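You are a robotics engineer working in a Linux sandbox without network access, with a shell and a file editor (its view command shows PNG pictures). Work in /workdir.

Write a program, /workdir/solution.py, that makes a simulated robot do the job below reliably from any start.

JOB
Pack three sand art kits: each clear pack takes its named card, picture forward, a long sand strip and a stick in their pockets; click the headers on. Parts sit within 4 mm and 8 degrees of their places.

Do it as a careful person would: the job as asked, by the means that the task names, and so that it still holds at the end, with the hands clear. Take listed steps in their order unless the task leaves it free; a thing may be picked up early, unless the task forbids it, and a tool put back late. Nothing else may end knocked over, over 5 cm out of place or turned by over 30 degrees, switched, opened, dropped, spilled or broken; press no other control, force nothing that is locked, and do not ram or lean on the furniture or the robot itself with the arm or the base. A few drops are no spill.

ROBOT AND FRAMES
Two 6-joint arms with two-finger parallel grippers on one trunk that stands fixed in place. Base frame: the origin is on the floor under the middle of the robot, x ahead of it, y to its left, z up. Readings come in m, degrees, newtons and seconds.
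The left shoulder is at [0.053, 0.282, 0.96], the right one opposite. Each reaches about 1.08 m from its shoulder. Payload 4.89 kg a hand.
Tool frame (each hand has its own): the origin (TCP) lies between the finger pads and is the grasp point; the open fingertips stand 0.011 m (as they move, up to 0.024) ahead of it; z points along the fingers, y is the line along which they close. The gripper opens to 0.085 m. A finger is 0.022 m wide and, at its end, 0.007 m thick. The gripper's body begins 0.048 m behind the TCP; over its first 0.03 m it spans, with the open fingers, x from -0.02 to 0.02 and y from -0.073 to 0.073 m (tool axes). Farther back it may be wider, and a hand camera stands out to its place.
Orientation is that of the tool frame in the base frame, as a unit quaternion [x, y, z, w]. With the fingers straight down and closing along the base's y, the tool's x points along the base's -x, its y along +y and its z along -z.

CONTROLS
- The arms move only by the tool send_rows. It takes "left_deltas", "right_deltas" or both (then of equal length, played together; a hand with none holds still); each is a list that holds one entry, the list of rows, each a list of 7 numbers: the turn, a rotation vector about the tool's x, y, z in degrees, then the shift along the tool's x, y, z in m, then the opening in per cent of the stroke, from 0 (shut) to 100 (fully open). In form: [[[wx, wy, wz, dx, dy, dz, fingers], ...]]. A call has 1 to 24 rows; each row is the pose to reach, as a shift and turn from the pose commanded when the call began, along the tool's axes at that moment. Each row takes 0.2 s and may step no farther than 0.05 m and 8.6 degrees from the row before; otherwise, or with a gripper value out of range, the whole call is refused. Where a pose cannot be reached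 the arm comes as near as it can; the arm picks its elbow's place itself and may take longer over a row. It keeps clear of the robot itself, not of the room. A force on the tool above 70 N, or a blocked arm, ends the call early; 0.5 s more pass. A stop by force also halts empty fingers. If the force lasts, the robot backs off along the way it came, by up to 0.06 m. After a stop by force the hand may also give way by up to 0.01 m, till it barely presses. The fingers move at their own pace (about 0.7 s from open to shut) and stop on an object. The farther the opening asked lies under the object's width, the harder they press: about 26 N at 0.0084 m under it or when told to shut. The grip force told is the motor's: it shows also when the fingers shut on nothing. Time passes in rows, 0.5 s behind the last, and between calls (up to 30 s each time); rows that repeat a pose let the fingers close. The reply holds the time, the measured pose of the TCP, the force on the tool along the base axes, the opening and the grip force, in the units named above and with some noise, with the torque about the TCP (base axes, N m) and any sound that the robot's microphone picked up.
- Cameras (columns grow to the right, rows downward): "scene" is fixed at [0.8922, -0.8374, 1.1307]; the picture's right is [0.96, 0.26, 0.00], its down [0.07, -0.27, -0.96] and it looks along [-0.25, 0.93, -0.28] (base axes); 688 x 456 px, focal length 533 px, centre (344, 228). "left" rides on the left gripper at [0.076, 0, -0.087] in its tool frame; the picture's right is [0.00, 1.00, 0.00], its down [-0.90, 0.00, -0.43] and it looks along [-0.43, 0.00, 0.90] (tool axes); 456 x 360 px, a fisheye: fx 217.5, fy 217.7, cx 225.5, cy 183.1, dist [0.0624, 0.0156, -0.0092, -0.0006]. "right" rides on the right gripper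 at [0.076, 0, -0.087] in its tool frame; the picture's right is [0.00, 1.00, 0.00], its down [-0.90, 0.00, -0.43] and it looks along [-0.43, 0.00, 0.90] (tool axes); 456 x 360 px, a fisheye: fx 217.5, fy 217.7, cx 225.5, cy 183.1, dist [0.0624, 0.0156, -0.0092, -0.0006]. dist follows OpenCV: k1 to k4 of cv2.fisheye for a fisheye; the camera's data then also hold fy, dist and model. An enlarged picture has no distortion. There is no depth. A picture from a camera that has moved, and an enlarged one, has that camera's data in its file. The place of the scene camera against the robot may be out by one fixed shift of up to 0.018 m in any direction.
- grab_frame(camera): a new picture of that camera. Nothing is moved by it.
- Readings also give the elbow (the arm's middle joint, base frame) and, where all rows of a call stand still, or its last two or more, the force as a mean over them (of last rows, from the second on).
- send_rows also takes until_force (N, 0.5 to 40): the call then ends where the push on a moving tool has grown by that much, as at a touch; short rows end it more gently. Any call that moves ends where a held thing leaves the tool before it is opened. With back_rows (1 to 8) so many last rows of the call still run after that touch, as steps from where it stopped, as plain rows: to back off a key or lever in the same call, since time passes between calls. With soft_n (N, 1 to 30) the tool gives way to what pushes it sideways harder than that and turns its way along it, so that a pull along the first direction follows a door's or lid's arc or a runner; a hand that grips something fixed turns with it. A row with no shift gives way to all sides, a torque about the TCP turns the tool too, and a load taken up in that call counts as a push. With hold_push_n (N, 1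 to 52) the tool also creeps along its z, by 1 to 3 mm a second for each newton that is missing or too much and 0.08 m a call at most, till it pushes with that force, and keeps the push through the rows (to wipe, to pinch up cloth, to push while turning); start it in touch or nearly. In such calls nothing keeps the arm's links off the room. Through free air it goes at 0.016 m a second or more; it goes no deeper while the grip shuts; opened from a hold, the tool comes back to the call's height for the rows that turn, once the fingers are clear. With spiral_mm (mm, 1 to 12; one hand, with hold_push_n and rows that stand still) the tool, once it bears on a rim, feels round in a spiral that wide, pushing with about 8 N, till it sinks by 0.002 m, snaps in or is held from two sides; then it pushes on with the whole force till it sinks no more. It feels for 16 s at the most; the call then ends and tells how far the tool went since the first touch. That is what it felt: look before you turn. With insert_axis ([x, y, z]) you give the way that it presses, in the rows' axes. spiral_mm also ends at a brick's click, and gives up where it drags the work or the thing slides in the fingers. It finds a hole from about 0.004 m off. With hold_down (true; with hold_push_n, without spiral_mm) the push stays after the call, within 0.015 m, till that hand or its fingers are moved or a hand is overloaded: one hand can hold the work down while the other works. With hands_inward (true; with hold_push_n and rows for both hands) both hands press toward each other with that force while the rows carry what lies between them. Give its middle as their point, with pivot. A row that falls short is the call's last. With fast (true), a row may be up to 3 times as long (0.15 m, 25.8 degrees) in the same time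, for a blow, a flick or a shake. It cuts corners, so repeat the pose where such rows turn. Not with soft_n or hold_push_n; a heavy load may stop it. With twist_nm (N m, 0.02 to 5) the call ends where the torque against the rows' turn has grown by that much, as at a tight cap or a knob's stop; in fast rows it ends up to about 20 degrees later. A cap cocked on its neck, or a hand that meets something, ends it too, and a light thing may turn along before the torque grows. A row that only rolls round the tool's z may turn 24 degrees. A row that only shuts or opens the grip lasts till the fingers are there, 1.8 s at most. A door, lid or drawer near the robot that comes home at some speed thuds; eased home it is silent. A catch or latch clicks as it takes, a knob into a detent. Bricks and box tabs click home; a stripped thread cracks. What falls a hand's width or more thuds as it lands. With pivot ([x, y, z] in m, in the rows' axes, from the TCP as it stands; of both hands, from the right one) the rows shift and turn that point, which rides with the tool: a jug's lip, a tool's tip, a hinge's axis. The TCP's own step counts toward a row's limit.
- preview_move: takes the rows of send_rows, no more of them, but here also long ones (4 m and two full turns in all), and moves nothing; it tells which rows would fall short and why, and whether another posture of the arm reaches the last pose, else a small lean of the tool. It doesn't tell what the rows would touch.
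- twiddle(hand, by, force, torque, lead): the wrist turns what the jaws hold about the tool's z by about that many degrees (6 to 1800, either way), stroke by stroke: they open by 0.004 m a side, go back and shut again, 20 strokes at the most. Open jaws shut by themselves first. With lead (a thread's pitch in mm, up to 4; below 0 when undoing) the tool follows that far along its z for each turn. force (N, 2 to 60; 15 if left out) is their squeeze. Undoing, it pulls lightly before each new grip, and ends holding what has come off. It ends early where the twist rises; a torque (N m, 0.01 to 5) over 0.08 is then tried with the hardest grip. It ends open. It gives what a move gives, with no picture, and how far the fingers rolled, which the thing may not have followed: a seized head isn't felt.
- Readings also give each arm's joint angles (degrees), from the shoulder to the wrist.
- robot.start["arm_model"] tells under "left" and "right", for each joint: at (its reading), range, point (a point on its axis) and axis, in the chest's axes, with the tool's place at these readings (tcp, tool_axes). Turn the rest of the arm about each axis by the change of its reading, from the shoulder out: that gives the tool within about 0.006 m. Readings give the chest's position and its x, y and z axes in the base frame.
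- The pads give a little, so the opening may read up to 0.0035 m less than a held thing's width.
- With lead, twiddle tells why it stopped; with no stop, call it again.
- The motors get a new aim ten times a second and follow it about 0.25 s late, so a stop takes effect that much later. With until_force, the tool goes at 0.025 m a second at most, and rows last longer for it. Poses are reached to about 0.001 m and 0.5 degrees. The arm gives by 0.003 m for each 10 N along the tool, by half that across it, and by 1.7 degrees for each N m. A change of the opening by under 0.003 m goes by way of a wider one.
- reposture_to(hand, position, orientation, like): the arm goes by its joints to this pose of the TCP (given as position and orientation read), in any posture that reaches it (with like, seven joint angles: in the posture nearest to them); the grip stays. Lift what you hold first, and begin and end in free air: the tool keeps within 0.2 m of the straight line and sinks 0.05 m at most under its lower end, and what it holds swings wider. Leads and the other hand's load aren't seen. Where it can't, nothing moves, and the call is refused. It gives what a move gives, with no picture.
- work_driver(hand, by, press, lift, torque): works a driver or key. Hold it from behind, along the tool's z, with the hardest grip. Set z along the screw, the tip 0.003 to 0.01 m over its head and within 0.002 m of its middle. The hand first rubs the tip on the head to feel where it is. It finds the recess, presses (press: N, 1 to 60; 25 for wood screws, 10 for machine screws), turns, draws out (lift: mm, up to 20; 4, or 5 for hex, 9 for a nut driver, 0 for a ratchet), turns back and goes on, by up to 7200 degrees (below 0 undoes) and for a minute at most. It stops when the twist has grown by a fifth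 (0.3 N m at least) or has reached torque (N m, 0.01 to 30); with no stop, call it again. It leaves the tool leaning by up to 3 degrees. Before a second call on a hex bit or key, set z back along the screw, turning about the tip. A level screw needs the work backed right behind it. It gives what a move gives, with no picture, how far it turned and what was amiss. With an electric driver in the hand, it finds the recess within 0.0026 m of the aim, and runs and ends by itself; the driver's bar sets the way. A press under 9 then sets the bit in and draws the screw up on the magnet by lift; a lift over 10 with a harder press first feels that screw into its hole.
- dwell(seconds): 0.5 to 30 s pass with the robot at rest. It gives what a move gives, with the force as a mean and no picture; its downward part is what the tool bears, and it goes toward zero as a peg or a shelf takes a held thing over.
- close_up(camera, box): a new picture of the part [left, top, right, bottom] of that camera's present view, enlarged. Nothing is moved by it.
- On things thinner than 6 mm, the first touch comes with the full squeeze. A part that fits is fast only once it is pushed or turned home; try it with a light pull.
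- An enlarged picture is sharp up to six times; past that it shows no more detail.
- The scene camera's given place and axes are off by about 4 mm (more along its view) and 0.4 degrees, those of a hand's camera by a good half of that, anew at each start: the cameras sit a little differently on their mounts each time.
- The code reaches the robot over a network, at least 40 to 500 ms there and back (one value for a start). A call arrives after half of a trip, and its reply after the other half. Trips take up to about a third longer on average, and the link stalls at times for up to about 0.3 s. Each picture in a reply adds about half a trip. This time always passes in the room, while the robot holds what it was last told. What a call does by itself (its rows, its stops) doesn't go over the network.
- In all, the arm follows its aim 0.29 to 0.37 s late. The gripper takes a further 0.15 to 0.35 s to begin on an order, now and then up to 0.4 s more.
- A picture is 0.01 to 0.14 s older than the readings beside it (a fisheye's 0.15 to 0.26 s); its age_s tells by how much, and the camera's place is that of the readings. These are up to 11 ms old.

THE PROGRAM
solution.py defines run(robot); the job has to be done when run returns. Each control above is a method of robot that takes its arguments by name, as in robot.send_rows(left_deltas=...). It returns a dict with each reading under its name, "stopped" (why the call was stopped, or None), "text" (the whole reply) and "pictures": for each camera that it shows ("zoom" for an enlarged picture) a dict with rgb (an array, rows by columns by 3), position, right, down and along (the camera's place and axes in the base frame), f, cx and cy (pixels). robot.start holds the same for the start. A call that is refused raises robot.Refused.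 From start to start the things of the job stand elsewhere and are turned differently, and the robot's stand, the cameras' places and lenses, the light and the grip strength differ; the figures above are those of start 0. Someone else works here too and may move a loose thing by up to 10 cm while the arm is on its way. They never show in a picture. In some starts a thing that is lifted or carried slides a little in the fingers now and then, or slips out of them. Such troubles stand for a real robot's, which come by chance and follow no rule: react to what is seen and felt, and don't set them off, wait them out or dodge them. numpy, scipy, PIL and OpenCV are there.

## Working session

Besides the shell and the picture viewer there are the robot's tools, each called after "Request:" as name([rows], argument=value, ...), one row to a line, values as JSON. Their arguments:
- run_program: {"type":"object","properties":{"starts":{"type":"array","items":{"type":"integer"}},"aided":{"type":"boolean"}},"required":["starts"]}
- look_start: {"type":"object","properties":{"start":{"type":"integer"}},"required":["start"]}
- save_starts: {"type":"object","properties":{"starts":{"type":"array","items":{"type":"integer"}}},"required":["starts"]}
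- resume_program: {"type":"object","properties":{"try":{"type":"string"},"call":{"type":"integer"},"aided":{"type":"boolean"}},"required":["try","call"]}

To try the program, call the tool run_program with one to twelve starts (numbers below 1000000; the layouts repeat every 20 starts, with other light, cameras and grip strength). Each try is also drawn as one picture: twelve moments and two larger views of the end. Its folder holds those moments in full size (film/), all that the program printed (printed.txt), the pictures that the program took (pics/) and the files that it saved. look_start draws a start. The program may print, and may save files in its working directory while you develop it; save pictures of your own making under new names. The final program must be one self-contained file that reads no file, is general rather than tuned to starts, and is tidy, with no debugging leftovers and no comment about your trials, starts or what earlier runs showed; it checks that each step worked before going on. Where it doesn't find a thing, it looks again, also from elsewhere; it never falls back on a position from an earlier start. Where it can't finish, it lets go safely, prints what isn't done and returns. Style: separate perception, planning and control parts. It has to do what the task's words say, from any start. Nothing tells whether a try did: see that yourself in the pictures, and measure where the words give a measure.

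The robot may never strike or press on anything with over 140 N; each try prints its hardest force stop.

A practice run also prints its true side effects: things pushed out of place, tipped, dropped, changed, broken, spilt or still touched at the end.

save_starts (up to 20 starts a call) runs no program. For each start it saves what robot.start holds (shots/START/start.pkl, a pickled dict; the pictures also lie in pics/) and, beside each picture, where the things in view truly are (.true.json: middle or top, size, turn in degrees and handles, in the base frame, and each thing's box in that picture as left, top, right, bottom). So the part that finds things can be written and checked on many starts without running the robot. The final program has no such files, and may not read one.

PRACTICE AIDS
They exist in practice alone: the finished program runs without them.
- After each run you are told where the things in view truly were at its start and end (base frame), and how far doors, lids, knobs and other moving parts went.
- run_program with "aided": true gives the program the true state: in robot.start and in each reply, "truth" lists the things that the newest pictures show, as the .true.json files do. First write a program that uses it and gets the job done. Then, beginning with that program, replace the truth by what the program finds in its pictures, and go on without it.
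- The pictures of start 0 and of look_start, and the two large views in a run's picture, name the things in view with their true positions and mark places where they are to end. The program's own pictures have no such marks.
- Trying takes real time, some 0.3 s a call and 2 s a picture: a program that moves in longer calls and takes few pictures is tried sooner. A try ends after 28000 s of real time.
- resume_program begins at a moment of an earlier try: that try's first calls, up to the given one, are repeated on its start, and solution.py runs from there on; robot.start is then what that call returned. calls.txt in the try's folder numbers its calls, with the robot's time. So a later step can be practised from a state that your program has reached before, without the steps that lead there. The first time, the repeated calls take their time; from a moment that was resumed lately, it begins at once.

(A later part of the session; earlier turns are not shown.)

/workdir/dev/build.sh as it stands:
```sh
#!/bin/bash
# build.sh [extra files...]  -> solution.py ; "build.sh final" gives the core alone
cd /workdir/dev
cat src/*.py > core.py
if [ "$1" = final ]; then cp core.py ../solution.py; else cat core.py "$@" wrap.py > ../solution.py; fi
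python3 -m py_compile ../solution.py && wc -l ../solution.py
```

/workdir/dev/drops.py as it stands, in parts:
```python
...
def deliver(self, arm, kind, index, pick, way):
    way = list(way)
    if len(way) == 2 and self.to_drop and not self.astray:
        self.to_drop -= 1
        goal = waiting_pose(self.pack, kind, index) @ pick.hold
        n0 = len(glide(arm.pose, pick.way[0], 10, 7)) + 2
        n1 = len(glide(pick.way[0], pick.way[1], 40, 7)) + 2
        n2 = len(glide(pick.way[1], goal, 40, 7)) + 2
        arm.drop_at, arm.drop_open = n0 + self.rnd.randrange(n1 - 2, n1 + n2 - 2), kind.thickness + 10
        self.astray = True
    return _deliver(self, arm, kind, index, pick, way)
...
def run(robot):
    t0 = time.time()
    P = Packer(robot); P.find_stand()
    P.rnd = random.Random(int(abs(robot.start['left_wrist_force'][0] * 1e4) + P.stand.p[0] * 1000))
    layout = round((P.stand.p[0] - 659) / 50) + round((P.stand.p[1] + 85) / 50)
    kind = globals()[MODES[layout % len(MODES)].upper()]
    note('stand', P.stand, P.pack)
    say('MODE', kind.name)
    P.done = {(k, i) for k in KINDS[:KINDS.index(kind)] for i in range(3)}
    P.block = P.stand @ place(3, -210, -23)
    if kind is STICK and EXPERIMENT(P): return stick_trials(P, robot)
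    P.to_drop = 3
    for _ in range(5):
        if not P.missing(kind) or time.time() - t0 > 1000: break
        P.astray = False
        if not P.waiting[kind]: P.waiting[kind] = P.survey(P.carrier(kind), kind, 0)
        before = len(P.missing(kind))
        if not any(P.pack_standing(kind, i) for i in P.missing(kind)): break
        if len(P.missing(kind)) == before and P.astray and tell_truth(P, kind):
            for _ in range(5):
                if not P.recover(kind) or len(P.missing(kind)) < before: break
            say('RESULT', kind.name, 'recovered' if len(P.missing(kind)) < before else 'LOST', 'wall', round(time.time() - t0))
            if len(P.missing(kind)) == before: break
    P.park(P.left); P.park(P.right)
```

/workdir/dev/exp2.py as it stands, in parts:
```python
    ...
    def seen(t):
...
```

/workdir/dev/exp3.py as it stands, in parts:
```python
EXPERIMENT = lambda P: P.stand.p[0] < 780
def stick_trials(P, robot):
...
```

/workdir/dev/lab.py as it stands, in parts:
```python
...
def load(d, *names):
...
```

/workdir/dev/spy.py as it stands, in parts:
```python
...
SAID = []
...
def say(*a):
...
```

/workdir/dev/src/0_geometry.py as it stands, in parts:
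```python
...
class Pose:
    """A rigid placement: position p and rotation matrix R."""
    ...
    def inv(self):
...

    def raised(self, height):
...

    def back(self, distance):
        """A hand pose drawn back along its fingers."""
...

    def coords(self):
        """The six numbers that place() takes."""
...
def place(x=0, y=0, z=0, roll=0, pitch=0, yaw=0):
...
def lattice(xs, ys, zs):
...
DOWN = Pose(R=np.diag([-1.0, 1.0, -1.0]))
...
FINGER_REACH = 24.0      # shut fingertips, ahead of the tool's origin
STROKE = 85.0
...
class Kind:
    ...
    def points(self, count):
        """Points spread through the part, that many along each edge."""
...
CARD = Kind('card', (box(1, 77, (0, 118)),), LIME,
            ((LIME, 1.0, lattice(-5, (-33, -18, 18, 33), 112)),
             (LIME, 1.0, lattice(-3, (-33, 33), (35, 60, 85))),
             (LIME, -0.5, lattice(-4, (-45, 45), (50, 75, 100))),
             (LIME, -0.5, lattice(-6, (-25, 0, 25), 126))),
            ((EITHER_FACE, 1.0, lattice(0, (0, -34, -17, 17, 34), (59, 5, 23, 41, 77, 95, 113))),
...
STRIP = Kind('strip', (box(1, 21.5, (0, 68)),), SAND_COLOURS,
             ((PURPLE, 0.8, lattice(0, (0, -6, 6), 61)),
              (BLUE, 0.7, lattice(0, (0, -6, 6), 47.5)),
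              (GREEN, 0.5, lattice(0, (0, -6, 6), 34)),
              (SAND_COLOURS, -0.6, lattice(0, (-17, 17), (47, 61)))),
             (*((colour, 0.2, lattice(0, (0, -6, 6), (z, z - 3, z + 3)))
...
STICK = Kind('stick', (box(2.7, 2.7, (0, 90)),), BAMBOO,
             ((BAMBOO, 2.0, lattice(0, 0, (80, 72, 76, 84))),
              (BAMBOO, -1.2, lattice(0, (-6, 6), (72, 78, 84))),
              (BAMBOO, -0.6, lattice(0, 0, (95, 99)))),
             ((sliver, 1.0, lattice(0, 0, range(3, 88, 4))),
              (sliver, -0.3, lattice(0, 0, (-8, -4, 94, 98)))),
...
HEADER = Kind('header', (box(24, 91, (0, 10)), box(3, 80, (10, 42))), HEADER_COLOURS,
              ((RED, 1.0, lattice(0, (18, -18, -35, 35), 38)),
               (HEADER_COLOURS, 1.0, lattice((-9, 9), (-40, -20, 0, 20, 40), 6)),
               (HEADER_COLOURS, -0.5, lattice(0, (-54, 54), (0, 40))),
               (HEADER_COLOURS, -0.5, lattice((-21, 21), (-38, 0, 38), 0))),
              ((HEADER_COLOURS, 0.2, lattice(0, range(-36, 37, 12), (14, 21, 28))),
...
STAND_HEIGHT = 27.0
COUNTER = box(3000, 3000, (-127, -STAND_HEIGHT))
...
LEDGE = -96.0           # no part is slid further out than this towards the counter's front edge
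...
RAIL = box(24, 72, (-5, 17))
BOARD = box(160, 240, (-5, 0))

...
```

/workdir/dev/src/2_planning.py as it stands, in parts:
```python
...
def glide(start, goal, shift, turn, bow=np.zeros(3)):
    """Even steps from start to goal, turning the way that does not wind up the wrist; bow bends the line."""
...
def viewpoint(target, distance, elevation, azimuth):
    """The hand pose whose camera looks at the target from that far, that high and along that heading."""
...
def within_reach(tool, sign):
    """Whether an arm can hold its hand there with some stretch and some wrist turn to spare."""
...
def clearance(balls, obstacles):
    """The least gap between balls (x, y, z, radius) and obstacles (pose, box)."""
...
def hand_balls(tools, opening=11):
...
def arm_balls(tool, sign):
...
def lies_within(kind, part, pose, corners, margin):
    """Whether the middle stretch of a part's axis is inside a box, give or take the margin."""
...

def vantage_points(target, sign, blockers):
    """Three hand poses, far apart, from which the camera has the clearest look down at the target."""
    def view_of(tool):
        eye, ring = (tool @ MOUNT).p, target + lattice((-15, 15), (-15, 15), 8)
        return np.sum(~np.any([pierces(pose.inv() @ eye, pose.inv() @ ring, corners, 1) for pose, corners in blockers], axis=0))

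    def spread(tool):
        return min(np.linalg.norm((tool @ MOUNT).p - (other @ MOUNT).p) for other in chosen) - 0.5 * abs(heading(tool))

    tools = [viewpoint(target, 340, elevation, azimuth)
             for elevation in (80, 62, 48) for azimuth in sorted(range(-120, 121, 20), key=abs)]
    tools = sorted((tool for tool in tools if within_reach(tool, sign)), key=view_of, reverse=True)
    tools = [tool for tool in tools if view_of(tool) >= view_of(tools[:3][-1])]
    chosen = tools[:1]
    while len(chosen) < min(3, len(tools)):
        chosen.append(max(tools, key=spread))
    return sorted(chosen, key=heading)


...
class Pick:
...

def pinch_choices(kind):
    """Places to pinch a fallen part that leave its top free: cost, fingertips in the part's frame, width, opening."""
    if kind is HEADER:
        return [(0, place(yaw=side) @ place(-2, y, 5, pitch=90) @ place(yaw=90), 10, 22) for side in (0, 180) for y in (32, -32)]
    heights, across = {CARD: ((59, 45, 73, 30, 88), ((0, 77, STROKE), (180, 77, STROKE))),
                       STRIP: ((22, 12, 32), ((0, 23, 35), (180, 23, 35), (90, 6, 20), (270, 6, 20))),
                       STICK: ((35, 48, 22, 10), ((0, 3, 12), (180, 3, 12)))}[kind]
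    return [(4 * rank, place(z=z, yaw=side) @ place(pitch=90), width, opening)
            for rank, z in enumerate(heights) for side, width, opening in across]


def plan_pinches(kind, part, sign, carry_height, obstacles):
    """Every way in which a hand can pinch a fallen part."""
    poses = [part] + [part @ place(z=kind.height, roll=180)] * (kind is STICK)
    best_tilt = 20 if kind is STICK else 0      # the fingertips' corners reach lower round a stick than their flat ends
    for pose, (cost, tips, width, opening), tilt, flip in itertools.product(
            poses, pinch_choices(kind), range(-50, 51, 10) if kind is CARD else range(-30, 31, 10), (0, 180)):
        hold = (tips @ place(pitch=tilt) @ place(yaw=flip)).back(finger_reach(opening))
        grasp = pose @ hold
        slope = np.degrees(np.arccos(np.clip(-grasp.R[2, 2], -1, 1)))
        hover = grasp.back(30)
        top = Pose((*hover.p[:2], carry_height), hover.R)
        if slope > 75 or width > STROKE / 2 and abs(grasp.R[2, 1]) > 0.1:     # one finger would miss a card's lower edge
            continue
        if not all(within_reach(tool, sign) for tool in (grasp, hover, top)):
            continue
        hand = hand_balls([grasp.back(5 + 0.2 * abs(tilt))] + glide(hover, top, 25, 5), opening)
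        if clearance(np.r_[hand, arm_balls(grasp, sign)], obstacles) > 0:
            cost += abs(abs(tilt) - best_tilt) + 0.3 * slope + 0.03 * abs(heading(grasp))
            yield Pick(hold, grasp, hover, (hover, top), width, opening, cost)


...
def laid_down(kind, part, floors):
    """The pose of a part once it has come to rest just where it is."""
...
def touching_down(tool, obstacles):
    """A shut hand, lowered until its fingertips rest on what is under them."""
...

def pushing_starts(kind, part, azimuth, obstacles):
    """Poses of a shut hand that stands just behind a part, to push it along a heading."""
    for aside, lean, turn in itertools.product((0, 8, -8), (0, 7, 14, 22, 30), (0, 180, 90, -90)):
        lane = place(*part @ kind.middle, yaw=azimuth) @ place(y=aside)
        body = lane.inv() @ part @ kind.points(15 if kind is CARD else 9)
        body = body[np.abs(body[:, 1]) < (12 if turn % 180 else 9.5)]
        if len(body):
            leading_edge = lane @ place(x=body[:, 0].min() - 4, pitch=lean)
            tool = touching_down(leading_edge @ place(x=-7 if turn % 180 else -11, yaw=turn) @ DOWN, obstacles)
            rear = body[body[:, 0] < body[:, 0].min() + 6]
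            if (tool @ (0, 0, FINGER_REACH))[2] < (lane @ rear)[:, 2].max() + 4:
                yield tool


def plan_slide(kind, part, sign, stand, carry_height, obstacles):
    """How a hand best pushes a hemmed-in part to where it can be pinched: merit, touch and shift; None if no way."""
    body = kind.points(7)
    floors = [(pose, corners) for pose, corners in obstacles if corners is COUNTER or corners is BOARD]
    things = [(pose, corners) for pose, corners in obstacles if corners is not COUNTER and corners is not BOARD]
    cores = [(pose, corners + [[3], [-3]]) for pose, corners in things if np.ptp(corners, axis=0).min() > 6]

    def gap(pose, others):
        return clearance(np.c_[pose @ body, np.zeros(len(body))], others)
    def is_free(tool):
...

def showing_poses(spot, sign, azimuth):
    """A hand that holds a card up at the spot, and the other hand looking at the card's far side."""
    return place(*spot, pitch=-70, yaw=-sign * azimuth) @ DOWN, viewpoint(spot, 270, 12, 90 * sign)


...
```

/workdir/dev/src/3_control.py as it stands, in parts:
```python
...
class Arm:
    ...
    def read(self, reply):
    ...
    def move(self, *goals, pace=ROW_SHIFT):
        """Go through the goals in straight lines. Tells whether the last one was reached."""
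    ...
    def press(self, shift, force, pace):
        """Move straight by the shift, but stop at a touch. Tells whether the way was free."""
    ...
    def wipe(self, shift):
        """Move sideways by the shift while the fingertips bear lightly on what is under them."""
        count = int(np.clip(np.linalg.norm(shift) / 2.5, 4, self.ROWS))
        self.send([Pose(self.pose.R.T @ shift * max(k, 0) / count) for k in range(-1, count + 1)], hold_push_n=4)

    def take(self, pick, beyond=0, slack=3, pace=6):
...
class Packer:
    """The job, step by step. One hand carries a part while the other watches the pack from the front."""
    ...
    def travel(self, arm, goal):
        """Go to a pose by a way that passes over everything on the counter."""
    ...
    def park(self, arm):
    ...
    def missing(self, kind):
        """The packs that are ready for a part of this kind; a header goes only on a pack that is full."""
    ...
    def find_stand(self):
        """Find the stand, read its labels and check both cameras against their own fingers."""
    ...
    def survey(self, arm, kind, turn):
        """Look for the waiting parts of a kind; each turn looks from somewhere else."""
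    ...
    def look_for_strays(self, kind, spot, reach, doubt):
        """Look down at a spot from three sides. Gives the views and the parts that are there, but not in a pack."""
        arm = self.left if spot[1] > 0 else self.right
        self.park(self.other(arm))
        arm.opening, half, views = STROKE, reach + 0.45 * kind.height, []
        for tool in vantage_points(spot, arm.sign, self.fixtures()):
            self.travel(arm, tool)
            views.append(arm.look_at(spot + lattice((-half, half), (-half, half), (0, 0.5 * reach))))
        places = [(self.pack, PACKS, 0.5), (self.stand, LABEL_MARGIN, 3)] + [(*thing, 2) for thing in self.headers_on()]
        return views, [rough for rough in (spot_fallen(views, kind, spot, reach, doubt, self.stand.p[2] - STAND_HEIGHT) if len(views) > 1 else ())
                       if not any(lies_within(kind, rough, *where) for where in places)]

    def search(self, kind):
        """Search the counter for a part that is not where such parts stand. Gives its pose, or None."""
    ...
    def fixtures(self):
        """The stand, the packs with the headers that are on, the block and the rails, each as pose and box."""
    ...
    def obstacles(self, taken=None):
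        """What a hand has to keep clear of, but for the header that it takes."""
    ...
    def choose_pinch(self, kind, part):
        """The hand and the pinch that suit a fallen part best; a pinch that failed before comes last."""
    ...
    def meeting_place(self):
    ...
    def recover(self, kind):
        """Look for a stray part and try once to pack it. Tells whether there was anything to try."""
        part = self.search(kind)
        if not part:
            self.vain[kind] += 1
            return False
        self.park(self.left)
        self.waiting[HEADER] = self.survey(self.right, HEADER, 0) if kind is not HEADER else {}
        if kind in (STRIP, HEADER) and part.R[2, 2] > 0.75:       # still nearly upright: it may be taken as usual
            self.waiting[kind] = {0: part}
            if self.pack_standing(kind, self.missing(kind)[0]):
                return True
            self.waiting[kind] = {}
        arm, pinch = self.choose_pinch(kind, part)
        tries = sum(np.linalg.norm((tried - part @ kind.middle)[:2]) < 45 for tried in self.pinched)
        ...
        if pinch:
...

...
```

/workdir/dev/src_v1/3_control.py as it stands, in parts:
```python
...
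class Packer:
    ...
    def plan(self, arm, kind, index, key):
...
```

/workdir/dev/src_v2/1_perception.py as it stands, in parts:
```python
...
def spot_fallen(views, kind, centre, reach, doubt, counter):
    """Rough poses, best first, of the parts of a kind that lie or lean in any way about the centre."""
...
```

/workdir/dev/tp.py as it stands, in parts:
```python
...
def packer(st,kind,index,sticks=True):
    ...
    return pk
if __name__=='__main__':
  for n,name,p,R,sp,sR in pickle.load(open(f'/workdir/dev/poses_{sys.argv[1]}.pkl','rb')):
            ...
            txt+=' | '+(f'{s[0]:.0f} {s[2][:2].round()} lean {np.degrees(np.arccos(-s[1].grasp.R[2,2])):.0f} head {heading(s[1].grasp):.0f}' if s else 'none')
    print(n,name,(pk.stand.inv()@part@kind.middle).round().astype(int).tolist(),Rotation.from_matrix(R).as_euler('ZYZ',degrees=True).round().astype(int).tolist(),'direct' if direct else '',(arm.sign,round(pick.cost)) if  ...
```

```bash
cd /workdir/dev; python3 - <<'E'
def sub(f,a,b):
    s=open(f).read(); assert s.count(a)==1,(f,a,s.count(a)); open(f,'w').write(s.replace(a,b))
G,P,C='src/0_geometry.py','src/2_planning.py','src/3_control.py'
sub(P,'''def vantage_points(target, sign, blockers):
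    """Three hand poses, far apart, from which the camera has the clearest look down at the target."""''','''def vantage_points(target, sign, blockers, turn):
    """Three hand poses, far apart, with the clearest look down at the target; each turn gives other ones."""''')
sub(P,"target + lattice((-15, 15), (-15, 15), 8)","target + lattice((-15, 0, 15), (-15, 0, 15), 6)")
sub(P,'''    tools = [viewpoint(target, 340, elevation, azimuth)
             for elevation in (80, 62, 48) for azimuth in sorted(range(-120, 121, 20), key=abs)]''','''    tools = [viewpoint(target, 340, elevation - 9 * turn, azimuth)
             for elevation in (80, 62, 48) for azimuth in sorted(range(30 * turn - 120, 121 - 30 * turn, 20), key=abs)]''')
sub(C,'''        for tool in vantage_points(spot, arm.sign, self.fixtures()):''','''        for tool in vantage_points(spot, arm.sign, self.obstacles(), self.vain[kind]):''')
sub(C,'''        return views, [rough for rough in (spot_fallen(views, kind, spot, reach, doubt, self.stand.p[2] - STAND_HEIGHT) if len(views) > 1 else ())
                       if not any(lies_within(kind, rough, *where) for where in places)]''','''        roughs = len(views) > 1 and spot_fallen(views, kind, spot, reach, doubt + 0.1 * self.vain[kind], self.stand.p[2] - STAND_HEIGHT)
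        return views, [rough for rough in roughs or () if not any(lies_within(kind, rough, *where) for where in places)]''')
sub(C,'''        part = self.search(kind)
        if not part:
            self.vain[kind] += 1
            return False
        self.park(self.left)
        self.waiting[HEADER] = self.survey(self.right, HEADER, 0) if kind is not HEADER else {}
''','''        self.park(self.left)
        self.waiting[HEADER] = self.survey(self.right, HEADER, 0) if kind is not HEADER else {}
        part = self.search(kind)
        if not part:
            self.vain[kind] += 1
            return False
''')
sub(C,"for k in range(-1, count + 1)], hold_push_n=4)","for k in range(-1, count + 1)],\n                  hold_push_n=4, until_force=15)")
sub('drops.py','''    if len(way) == 2 and self.to_drop and not self.astray:''','''    if way[0][1] == 10 and self.to_drop and not self.astray:''')
sub('drops.py','''        n2 = len(glide(pick.way[1], goal, 40, 7)) + 2
''','''        legs = [w for w, _ in way[1:]] + [goal]
        n2 = sum(len(glide(a, b, 40, 7)) + 2 for a, b in zip(legs, legs[1:]))
''')
sub('drops.py',"    if kind is STICK and EXPERIMENT(P): return stick_trials(P, robot)\n","")
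sub('drops.py',"                if not P.recover(kind) or len(P.missing(kind)) < before: break","                if not P.recover(kind) and P.vain[kind] != 1 or len(P.missing(kind)) < before: break")
sub('drops.py',"    P.block = P.stand @ place(3, -210, -23)\n","    P.block = P.stand @ place(3, -210, -23)\n    if kind is not CARD: P.rails = [P.stand @ place(x, y, -22) for x, y in ((0, 305), (56, 227), (-56, 383))]\n")
E
sed -n '/def view_of/,/return np.sum/p' src/2_planning.py
python3 tp.py card,header | cut -c1-150; python3 tp.py strip,stick | cut -c1-150
```

```text
    def view_of(tool):
        eye, ring = (tool @ MOUNT).p, target + lattice((-15, 0, 15), (-15, 0, 15), 6)
        return np.sum(~np.any([pierces(pose.inv() @ eye, pose.inv() @ ring, corners, 1) for pose, corners in blockers], axis=0))
100.1 card [-89, 110, -26] [0, 90, 0]  (1, 0)  0.6
100.2 card [26, 172, 28] [-143, 34, 180]  (1, 39)  0.4
100.3 card [9, 305, -5] [1, 90, 0]  (1, 0)  0.3
100.4 header [113, -124, -20] [10, 108, 0]    | none | 1 [-17.  10.] lean 30 head 150 3.9
101.1 card [0, 291, -7] [-41, 90, 0]  (1, 1)  0.6
101.2 card [-103, 7, -28] [179, 90, 0]  (1, 0)  0.6
103.1 card [-54, 275, -19] [94, 90, 0]  (1, 15)  0.6
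103.3 header [-83, -82, -18] [-75, 101, 0]  (-1, 4)  0.2
107.1 card [-91, 131, -27] [-179, 90, 0]  (1, 0)  0.4
107.2 card [1, 268, -5] [173, 90, 0]  (1, 0)  0.2
107.3 header [121, -456, -21] [-121, 108, 0]  (-1, 6)  0.1
113.1 card [-51, 207, -19] [-128, 90, 0]  (1, 2)  0.8
116.1 card [5, 214, 28] [91, 101, 90]    | 16 [-35.   0.] lean 0 head -0 | none 2.4
116.2 card [-32, 210, -10] [89, 101, 0]  (1, 6)  0.6
116.3 card [-86, -100, -14] [-1, 73, 180]  (1, 12)  1.0
200.1 card [24, 360, -9] [-84, 79, 0]  (1, 6)  0.5
203.1 card [-52, 305, -15] [-180, 101, 0]  (1, 15)  0.4
228.1 card [-61, 303, -16] [0, 80, 0]  (1, 15)  0.4
228.2 card [27, 326, -9] [-90, 90, -18]    | none | none 1.8
230.1 card [-74, 37, -27] [91, 90, 0]    | 0 [-0. 20.] lean 0 head 0 | 0 [-0. 20.] lean 0 head 0 6.7
231.1 header [-38, 72, -9] [-173, 159, 0]  (1, 53)  0.3
231.2 header [-47, -78, -7] [9, 62, 0]  (-1, 11)  0.3
232.1 header [-20, 79, 19] [119, 3, -124]    | none | none 5.4
232.5 header [76, -353, -19] [111, 108, 0]  (-1, 6)  0.1
232.6 header [89, -429, -6] [25, 0, -59] direct   0.0
234.1 card [-91, 102, -25] [-180, 90, 0]  (1, 0)  0.5
234.2 card [-8, 185, -8] [8, 90, -20]    | none | none 2.8
100.1 strip [22, -194, -2] [82, 90, 0]  (-1, 2)  0.2
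100.3 stick [-68, -30, -25] [64, 90, 0]  (1, 8)  1.4
100.4 stick [-17, -129, -1] [103, 90, 0]  (-1, 16)  0.9
100.5 stick [14, -280, -28] [1, 90, 0]    | 14 [-95.  -0.] lean 30 head -90 | 14 [-95.  -0.] lean 0 head -90 6.2
101.1 strip [-54, -216, 19] [-91, 15, -90] direct (-1, 49)  0.3
101.2 strip [4, -199, 19] [98, 28, 90] direct (-1, 21)  0.2
101.3 stick [-45, -299, -26] [-171, 90, 0]  (-1, 6)  0.7
101.4 stick [-86, -89, -27] [-17, 90, 0]  (1, 7)  1.0
103.1 strip [66, -202, 22] [82, 17, -90] direct (-1, 25)  0.2
103.2 stick [-33, -29, -27] [90, 90, 0]    | none | none 3.0
103.4 stick [-4, -168, -23] [-10, 90, 0]  (-1, 18)  0.5
107.1 strip [-42, -63, -25] [88, 90, 0]    | none | none 1.5
107.2 stick [-55, -108, -28] [120, 90, 0]  (-1, 8)  0.7
107.3 stick [135, -263, -28] [-5, 90, 0]  (-1, 6)  0.4
113.1 strip [-79, 62, -26] [103, 90, 0]  (-1, 10)  0.4
113.2 strip [2, -201, 12] [-90, 90, 90]  (-1, 3)  0.5
113.3 stick [-51, 129, -19] [-106, 90, 0]  (1, 33)  0.8
113.4 stick [-49, 25, -29] [113, 90, 0]  (-1, 20)  1.6
116.1 strip [-96, -143, -22] [-179, 90, 0]  (-1, 0)  0.5
116.2 strip [2, -201, 2] [-69, 90, 0]  (-1, 2)  0.6
116.3 stick [-50, 45, -25] [-93, 90, 0]    | 15 [  0. 110.] lean 0 head -0 | 1 [ 0. 20.] lean 0 head -0 10.4
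116.4 stick [-4, -201, 5] [-67, 90, 0]  (-1, 8)  0.7
200.1 strip [39, -210, -1] [180, 90, 0]  (-1, 0)  0.1
203.2 stick [12, -293, -25] [162, 90, 0]  (-1, 7)  0.5
203.6 stick [146, -334, 3] [174, 55, 0]  (-1, 5)  0.4
221.1 strip [-56, -201, 20] [102, 19, 77] direct (-1, 24)  0.2
221.2 strip [6, -210, 10] [-21, 0, 19] direct (-1, 48)  0.2
223.1 strip [-41, -96, 6] [-178, 0, 180]  (1, 57)  1.9
223.2 strip [60, -160, -25] [24, 90, 0]    | none | none 2.2
227.1 stick [-45, -66, -24] [-87, 90, 0]    | none | none 2.0
229.1 strip [-82, -89, -23] [178, 90, 0]  (-1, 0)  0.2
229.2 strip [21, -212, 0] [-14, 90, 0]  (-1, 0)  0.1
233.1 stick [-60, 100, -25] [122, 90, 0]  (-1, 8)  0.8
233.4 stick [-48, 20, -25] [73, 90, 0]    | none | none 1.5
```

```bash
cd /workdir/dev; cat > dslide.py <<'E'
exec(open('/workdir/dev/tp.py').read().split("if __name__")[0])
src=open('/workdir/dev/src/2_planning.py').read(); a=src.index('def plan_slide'); b=src.index('def showing_poses')
t=src[a:b].replace("                break\n","                WHY.append(f'{azimuth-stand.coords()[5]:.0f}:{count}'+'o'*bool(outward)+'c'*bool(gap(moved, cores) == 0)+'u'*bool(tool.p[2] > before.p[2] + 1)+'f'*(not is_free(tool))); break\n")
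exec(t)
for f in ('card,header','strip,stick'):
  for n,name,p,R,sp,sR in pickle.load(open(f'/workdir/dev/poses_{f}.pkl','rb')):
    if n not in sys.argv[1:]: continue
    kind=globals()[name.upper()]; part=Pose(p,R); pk=packer(Pose(sp,sR),kind,2,kind is not STRIP)
    for sign in (1,-1):
        WHY=[]; s=plan_slide(kind,part,sign,pk.stand,pk.meeting_place()[2],pk.obstacles())
        print(n,name,sp[:2].round(),(pk.stand.inv()@part@kind.middle).round(),sign,len(list(plan_pinches(kind,part,sign,pk.meeting_place()[2],pk.obstacles()))),' '.join(WHY),s and (round(s[0]),s[2][:2].round()))
E
python3 dslide.py 100.4 223.2 228.2 234.2 230.1 227.1 233.4 107.1 103.2
```

```text
100.4 header [756. 115.] [ 113. -124.  -20.] 1 0  None
100.4 header [756. 115.] [ 113. -124.  -20.] -1 0 150:9f 180:10f 210:6c 240:7c 270:21c (1, array([-17.,  10.]))
107.1 card [806.  66.] [-91. 131. -27.] 1 29 0:22f 60:23u 120:1o 300:21f (16, array([ 0., 95.]))
107.1 card [806.  66.] [-91. 131. -27.] -1 16 0:17f 30:19f 60:15f None
228.2 card [756.  16.] [ 27. 326.  -9.] 1 0 0:1u 30:1u 60:2f 90:2f 150:4c 180:3c 210:3c 240:2c 270:2c 300:2c 330:2f None
228.2 card [756.  16.] [ 27. 326.  -9.] -1 0  None
230.1 card [706.  66.] [-74.  37. -27.] 1 0 0:14f 30:16f 60:19f 90:18o 270:3o 300:19f 330:17f (0, array([-0., 20.]))
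230.1 card [706.  66.] [-74.  37. -27.] -1 0 0:14f 30:16f 60:19f 90:18o 270:3o 300:19f 330:17f (0, array([-0., 20.]))
234.2 card [757.  14.] [ -8. 185.  -8.] 1 0 0:1c 30:1c 150:3f 180:8f 240:4c 270:3c 300:1c 330:1c None
234.2 card [757.  14.] [ -8. 185.  -8.] -1 0 30:1c 240:1f None
100.4 stick [756. 115.] [ -17. -129.   -1.] 1 0 90:3f None
100.4 stick [756. 115.] [ -17. -129.   -1.] -1 10 90:3f None
103.2 stick [657. -35.] [-33. -29. -27.] 1 0  None
103.2 stick [657. -35.] [-33. -29. -27.] -1 0  None
107.1 strip [806.  66.] [-42. -63. -25.] 1 0 0:2f 30:3f 60:3f 300:3f 330:2f None
107.1 strip [806.  66.] [-42. -63. -25.] -1 0 0:2f 30:3f 60:3f 300:3f 330:2f None
223.2 strip [656. -35.] [  60. -160.  -25.] 1 0 150:1f 180:3f None
223.2 strip [656. -35.] [  60. -160.  -25.] -1 0 150:7f 180:1f 210:12f 240:6f 270:9f 300:9f None
227.1 stick [806.  65.] [-45. -66. -24.] 1 0 0:1f 30:2f 60:1f 300:2f 330:2f None
227.1 stick [806.  65.] [-45. -66. -24.] -1 0 0:1f 30:2f 60:1f 300:2f 330:2f None
233.4 stick [756. -85.] [-48.  20. -25.] 1 0 0:2cf 30:2c 60:3cf 300:1f 330:1f None
233.4 stick [756. -85.] [-48.  20. -25.] -1 0 0:2cf 30:2c 60:3cf 300:1f 330:1f None
```

```bash
cd /workdir/dev; python3 - <<'E'
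def sub(f,a,b):
    s=open(f).read(); assert s.count(a)==1,(f,a,s.count(a)); open(f,'w').write(s.replace(a,b))
G,P,C='src/0_geometry.py','src/2_planning.py','src/3_control.py'
s=open(P).read(); a=s.index('def pinch_choices'); b=s.index('def plan_pinches')
s=s[:a]+'''def pinch_choices(kind, part):
    """Places to pinch a fallen part that leave its top free: cost, fingertips in the part's frame, width, opening."""
    if kind is HEADER:
        return [(0, place(yaw=side) @ place(-2, y, 5, pitch=90) @ place(yaw=90), 10, 22) for side in (0, 180) for y in (32, -32)]
    if kind is CARD:    # by its long edges; where one lies higher, the hand stays nearly level and reaches down to the other
        slant = np.degrees(np.arctan(part.R[2, 1] / (part.R[2, 0] or 1e-9)))
        slant = -np.sign(slant) * (abs(slant) - 3.5) * (6 < abs(slant) < 36)
        low_edge = place(y=-38.5 * np.sign(part.R[2, 1] or 1), yaw=slant)
        middle = low_edge @ place(y=-low_edge.p[1] * np.cos(np.radians(slant)))
        return [(4 * rank + abs(slant), middle @ place(z=z, yaw=side) @ place(pitch=90), 77 * np.cos(np.radians(slant)), STROKE)
                for rank, z in enumerate((59, 45, 73, 30, 88, 17, 101)) for side in (0, 180)]
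    heights, across = {STRIP: ((22, 12, 32), ((0, 23, 35), (180, 23, 35), (90, 6, 20), (270, 6, 20))),
                       STICK: ((35, 48, 22, 10), ((0, 3, 12), (180, 3, 12)))}[kind]
    return [(4 * rank, place(z=z, yaw=side) @ place(pitch=90), width, opening)
            for rank, z in enumerate(heights) for side, width, opening in across]


'''+s[b:]
s=s.replace("poses, pinch_choices(kind), range","poses, pinch_choices(kind, part), range")
a=s.index('def pushing_starts'); b=s.index('def showing_poses')
s=s[:a]+'''def pushing_starts(kind, part, lane, obstacles):
    """Poses of a shut hand that stands just behind a part, to push it along the x axis of the lane."""
    body = lane.inv() @ part @ kind.points(15 if kind is CARD else 9)
    for lean, turn in itertools.product((0, 7, 14, 22, 30), (0, 180, 90, -90)):
        ahead = body[np.abs(body[:, 1]) < (6 if turn % 180 else 9)]
        if len(ahead):
            rear = ahead[ahead[:, 0] < ahead[:, 0].min() + 6]
            leading_edge = lane @ place(x=rear[:, 0].min() - 4, pitch=lean)
            tool = touching_down(leading_edge @ place(x=-11 if turn % 180 else -7, yaw=turn) @ DOWN, obstacles)
            if (tool @ (0, 0, FINGER_REACH))[2] < (lane @ rear)[:, 2].max() + 4:
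                yield tool


def pushed(kind, part, lane, distance):
    """Where a push along a lane takes a part: straight on, or round its far end if the lane misses its middle."""
    aside = (lane.inv() @ part @ kind.middle)[1]
    if abs(aside) < 12:
        return Pose(lane.R @ (distance, 0, 0)) @ part
    pivot = Pose(lane @ (0, aside + np.sign(aside) * 0.45 * kind.height, 0))
    return pivot @ place(yaw=np.sign(aside) * np.degrees(np.arctan(distance / np.linalg.norm(pivot.p - lane.p)))) @ pivot.inv() @ part


def plan_slide(kind, part, sign, stand, carry_height, obstacles):
    """How a hand best pushes a hemmed-in part to where it can be pinched: merit, touch and shift; None if no way."""
    body = kind.points(7)
    floors = [(pose, corners) for pose, corners in obstacles if corners is COUNTER or corners is BOARD]
    things = [(pose, corners) for pose, corners in obstacles if corners is not COUNTER and corners is not BOARD]
    cores = [(pose, corners + [[3], [-3]]) for pose, corners in things if np.ptp(corners, axis=0).min() > 6]
    ledge = min(LEDGE + 25 * (kind is CARD), (stand.inv() @ part @ kind.middle)[0] - 1)

    def gap(pose, others):
        return clearance(np.c_[pose @ body, np.zeros(len(body))], others)

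    def is_free(tool):
        return within_reach(tool, sign) and clearance(np.r_[hand_balls([tool.raised(3)], 0), arm_balls(tool, sign)], things) > 1

    def merit(pose):
        pinches = itertools.islice(plan_pinches(kind, pose, sign, carry_height, obstacles), 16)
        return len(list(pinches)) + 0.1 * min(gap(pose, things), 60)

    plans, far = [], max(0.35 * kind.height, 25)
    for azimuth, aside in itertools.product(stand.coords()[5] + np.arange(0, 360, 30), (0, 8, -8, far, -far)):
        lane = place(*part @ kind.middle, yaw=azimuth) @ place(y=aside)
        start = tool = next((tool for tool in pushing_starts(kind, part, lane, obstacles)
                             if is_free(tool) and all(is_free(tool.back(30).raised(h)) for h in range(0, 201, 40))), None)
        strokes = []
        for distance in range(5, 46 if abs(aside) == far else 121, 5) if start else ():
            moved, before, tool = pushed(kind, part, lane, distance), tool, touching_down(Pose(lane.R @ (5, 0, 0)) @ tool, obstacles)
            if ((stand.inv() @ moved @ kind.middle)[0] < ledge or gap(moved, cores) == 0
                    or tool.p[2] > before.p[2] + 1 or not is_free(tool)):
                break
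            goal = laid_down(kind, moved, floors)
            if distance > 10 and gap(goal, things) > 3:
                strokes.append((distance, goal))
        plans += [(merit(goal) - 0.03 * distance - 0.15 * abs(aside), start, lane.R @ (distance + 4, 0, 0))
                  for distance, goal in strokes[::-5]]
    if not plans:
        return None
    worth, tool, shift = max(plans, key=lambda plan: plan[0])
    hover = tool.back(30)
    return worth, Pick(Pose(), tool, hover, (hover, Pose((*hover.p[:2], carry_height), hover.R)), 0, 0), shift


'''+s[b:]
open(P,'w').write(s)
E
sed -i 's/    print(n,name,(pk/    if txt or name=="card": print(n,name,(pk/' tp.py
python3 tp.py card,header | cut -c1-150 | grep -E "\||-18|-20|116.1" & python3 tp.py strip,stick | cut -c1-150; wait
```

```text
100.5 stick [14, -280, -28] [1, 90, 0]    | 13 [-84.  -0.] lean 22 head -90 | 13 [99.  0.] lean 0 head 90 6.2
103.2 stick [-33, -29, -27] [90, 90, 0]    | none | none 3.8
107.1 strip [-42, -63, -25] [88, 90, 0]    | none | none 2.6
116.3 stick [-50, 45, -25] [-93, 90, 0]    | 13 [  0. 124.] lean 0 head -0 | 11 [-19.  34.] lean 30 head 30 10.1
223.2 strip [60, -160, -25] [24, 90, 0]    | none | -5 [49. -0.] lean 7 head 90 2.3
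227.1 stick [-45, -66, -24] [-87, 90, 0]    | none | none 2.3
233.4 stick [-48, 20, -25] [73, 90, 0]    | 11 [-24.  -0.] lean 7 head 0 | 11 [-24.  -0.] lean 7 head 0 4.0
100.4 header [113, -124, -20] [10, 108, 0]    | none | 3 [-42.  24.] lean 22 head 150 6.7
116.1 card [5, 214, 28] [91, 101, 90]    | 16 [-54.   0.] lean 0 head -0 | none 5.5
203.1 card [-52, 305, -15] [-180, 101, 0]  (1, 15)  0.7
228.2 card [27, 326, -9] [-90, 90, -18]    | 18 [108.  62.] lean 0 head 30 | none 4.5
230.1 card [-74, 37, -27] [91, 90, 0]    | 13 [ -0. 124.] lean 0 head 0 | 1 [ -0. 124.] lean 0 head 0 37.0
232.1 header [-20, 79, 19] [119, 3, -124]    | none | none 7.7
234.1 card [-91, 102, -25] [-180, 90, 0]  (1, 0)  0.8
234.2 card [-8, 185, -8] [8, 90, -20]    | none | none 2.9
```

```bash
cd /workdir/dev; sed -i 's/slant = -np.sign(slant) \* /slant = np.sign(slant) * /' src/2_planning.py; cat > /tmp/a.py <<'E'
exec(open('/workdir/dev/tp.py').read().split("if __name__")[0])
L=[x for x in pickle.load(open('/workdir/dev/poses_card,header.pkl','rb')) if x[0] in ('228.2','234.2')]
st=place(759,15,787); p=st@Pose((-55,179,-11),Rotation.from_euler('ZYZ',(84.6,90,-22.9),degrees=True).as_matrix())@Pose(-CARD.middle)
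for n,name,p,R,sp,sR in L+[('248','card',p.p,p.R,st.p,st.R)]:
    part=Pose(p,R); pk=packer(Pose(sp,sR),CARD,2)
    arm,pick=pk.choose_pinch(CARD,part)
    print(n,len(list(plan_pinches(CARD,part,1,1027,pk.obstacles()))),pick and (round(pick.cost),round(pick.width),pk.stand.inv()@pick.grasp@lattice(0,(-pick.width/2,pick.width/2),11),pk.stand.inv()@part@lattice(0,(-38.5,38.5),pick.hold.p[2])))
E
python3 /tmp/a.py
```

```text
228.2 134 (18, 75, array([[ 63.28, 325.73, -21.36],
       [-11.15, 325.73, -16.81]]), array([[ -9.97, 325.73,   2.38],
       [ 63.28, 325.73, -21.36]]))
234.2 12 (37, 74, array([[-44.56, 142.19, -15.9 ],
       [-54.41, 215.41, -20.42]]), array([[-44.73, 143.48,   5.3 ],
       [-54.41, 215.41, -20.42]]))
248 59 (23, 73, array([[-18.14, 175.52, -21.55],
       [-90.31, 182.34, -25.98]]), array([[-19.69, 175.66,   3.98],
       [-90.31, 182.34, -25.98]]))
```

```bash
cd /workdir/dev; cat > exp4.py <<'E'
def run(robot):
    P = Packer(robot); P.find_stand(); arm = P.left; arm.opening = 0
    spot = P.stand @ (-62, 300, -27) + (-35, 0, 0)
    tool = Pose(P.stand @ (-95, 300, -27), DOWN.R).back(24)
    P.travel(arm, tool.raised(30)); arm.press(np.array((0, 0, -38.)), 3, 1.5); say('down', arm.pose.p, arm.force)
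    try:
        arm.wipe(np.array((30., 0, 0))); say('wiped', P.stand.inv() @ arm.pose.p, arm.force, arm.stopped)
    except robot.Refused as e:
        say('refused', e)
    arm.move(arm.pose.raised(100)); print('\n'.join(SAID[-6:]))
E
./build.sh spy.py exp4.py
```

```text
1837 ../solution.py
```

Request:
run_program(starts=[260], aided=true)

```text
start 260: the simulator could not run this start; take another
```

Request:
run_program(starts=[261], aided=true)

```text
start 261: the program ran to its end; ended at 41 s after 20 calls; force stops 0; side effects: none; picture: runs/026_start261/film.png
truly, at the start (base frame, m): fish card middle [0.709, 0.42, 0.824], turned -90.0 degrees; car card middle [0.765, 0.342, 0.824], turned -90.0 degrees; deer card middle [0.653, 0.498, 0.824], turned -90.0 degrees; long sand strip middle [0.652, -0.095, 0.798], turned -90.0 degrees; long bamboo stick middle [0.654, -0.139, 0.809], turned -90.0 degrees; long sand strip middle [0.712, -0.095, 0.798], turned -90.0 degrees; long bamboo stick middle [0.714, -0.139, 0.809], turned -90.0 degrees; long sand strip middle [0.772, -0.095, 0.798], turned -90.0 degrees; long bamboo stick middle [0.774, -0.139, 0.809], turned -90.0 degrees; red header middle [0.709, -0.244, 0.781], turned -24.0 degrees; red header middle [0.803, -0.346, 0.781], turned -48.0 degrees; red header middle [0.833, -0.208, 0.781], turned 83.0 degrees; clear triple pack middle [0.706, 0.115, 0.829], turned -90.0 degrees; large usb plug middle [0.905, 0.304, 0.763], turned -90.0 degrees
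truly, at the end (base frame, m): fish card middle [0.709, 0.42, 0.824], turned -90.0 degrees; car card middle [0.765, 0.342, 0.824], turned -90.0 degrees; deer card middle [0.653, 0.498, 0.824], turned -90.0 degrees; long sand strip middle [0.652, -0.095, 0.798], turned -90.0 degrees; long bamboo stick middle [0.654, -0.139, 0.809], turned -90.0 degrees; long sand strip middle [0.712, -0.095, 0.798], turned -90.0 degrees; long bamboo stick middle [0.714, -0.139, 0.809], turned -90.0 degrees; long sand strip middle [0.772, -0.095, 0.798], turned -90.0 degrees; long bamboo stick middle [0.774, -0.139, 0.809], turned -90.0 degrees; red header middle [0.709, -0.244, 0.781], turned -24.0 degrees; red header middle [0.803, -0.346, 0.781], turned -48.0 degrees; red header middle [0.833, -0.208, 0.781], turned 83.0 degrees; clear triple pack middle [0.706, 0.115, 0.829], turned -90.0 degrees; large usb plug middle [0.905, 0.304, 0.763], turned -90.0 degrees; bottle middle [0.72, 0.711, 0.778], turned 180.0 degrees; small bowl middle [0.96, 0.38, 0.785], turned -90.0 degrees
36     ! left [611.7 414.3 783.9] 0.0 stopped in row 20 (left hand): the force on the tool changed by as much as was asked; the commanded pose now lies on the row's lin
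36 down [611.7 414.3 783.9] [ 1.  -0.1 -0.4]
39     ! left [627.1 414.4 784. ] 0.0 stopped in row 12 (left hand): the force on the tool changed by as much as was asked; the commanded pose now lies on the row's lin
39 WIPE left [30.  0.  0.] [627.1 414.4 784. ] [-1.3  0.3  2.1] lean 1
39 wiped [-78.5 299.7  -2.8] [-1.3  0.3  2.1] stopped in row 12 (left hand): the force on the tool changed by as much as was asked; the commanded pose now lies on the row's line, as far along as the tool got
```

```bash
cd /workdir/dev; sed -i 's/BOARD = box(160, 240, (-5, 0))/BOARD = box(142, 248, (-5, 0))/' src/0_geometry.py; ./build.sh spy.py drops.py; cat > rep3.sh <<'E'
#!/bin/bash
cd /workdir/runs
for d in $1*; do python3 - $d <<'P'
import sys,re
d=sys.argv[1]; L=open(d+'/said.txt').read().split('\n'); out=[]; seen=set()
for l in L:
    l=re.sub(r' +',' ',l); w=l.split()
    if 'INJECTED' in l: out.append('\n  drop')
    elif 'AFTER DROP' in l: out.append(w[3]+w[4])
    elif 'TRUTH' in l:
        for t in re.findall(r"\('([^']*)', (\[[^\]]*\]), ([-\d.]+), (\d+)",l):
            if t not in seen: seen.add(t); out.append(f'-> {t[1]} y{float(t[2]):.0f} t{t[3]}')
    elif 'SEARCH' in l: out.append('S'+(re.search(r'\[[^\]]*\]',l).group(0) if '[' in l else 'None'))
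    elif 'PINCH PLAN' in l: out.append('P'+w[3][0]+(w[4] if w[3]!='None' else ''))
    elif ' take ' in l and 'False' in l: out.append('miss')
    elif 'NOT HELD' in l and out and out[-1]!='\n  drop': out.append('nh')
    elif 'WIPE' in l: out.append('wipe')
    elif 'NO SLIDE' in l: out.append('noslide')
    elif 'IDENTIFY' in l: out.append('id'+w[2])
    elif 'HAND OVER' in l: out.append('HO' if 'True' in l else 'HOfail')
    elif ' short ' in l: out.append('short')
    elif 'PUT BACK' in l: out.append('putback')
    elif 'PUSHED' in l: out.append('pushed')
    elif 'NOT SURE' in l: out.append('ns')
    elif ' sure ' in l: out.append('ok')
    elif 'RESULT' in l: out.append(w[3].upper())
print(d[-3:],' '.join(out).replace(', ',','),open(d+'/printed.txt').read()[-300:])
P
done
E
chmod +x rep3.sh
```

```text
1891 ../solution.py
```

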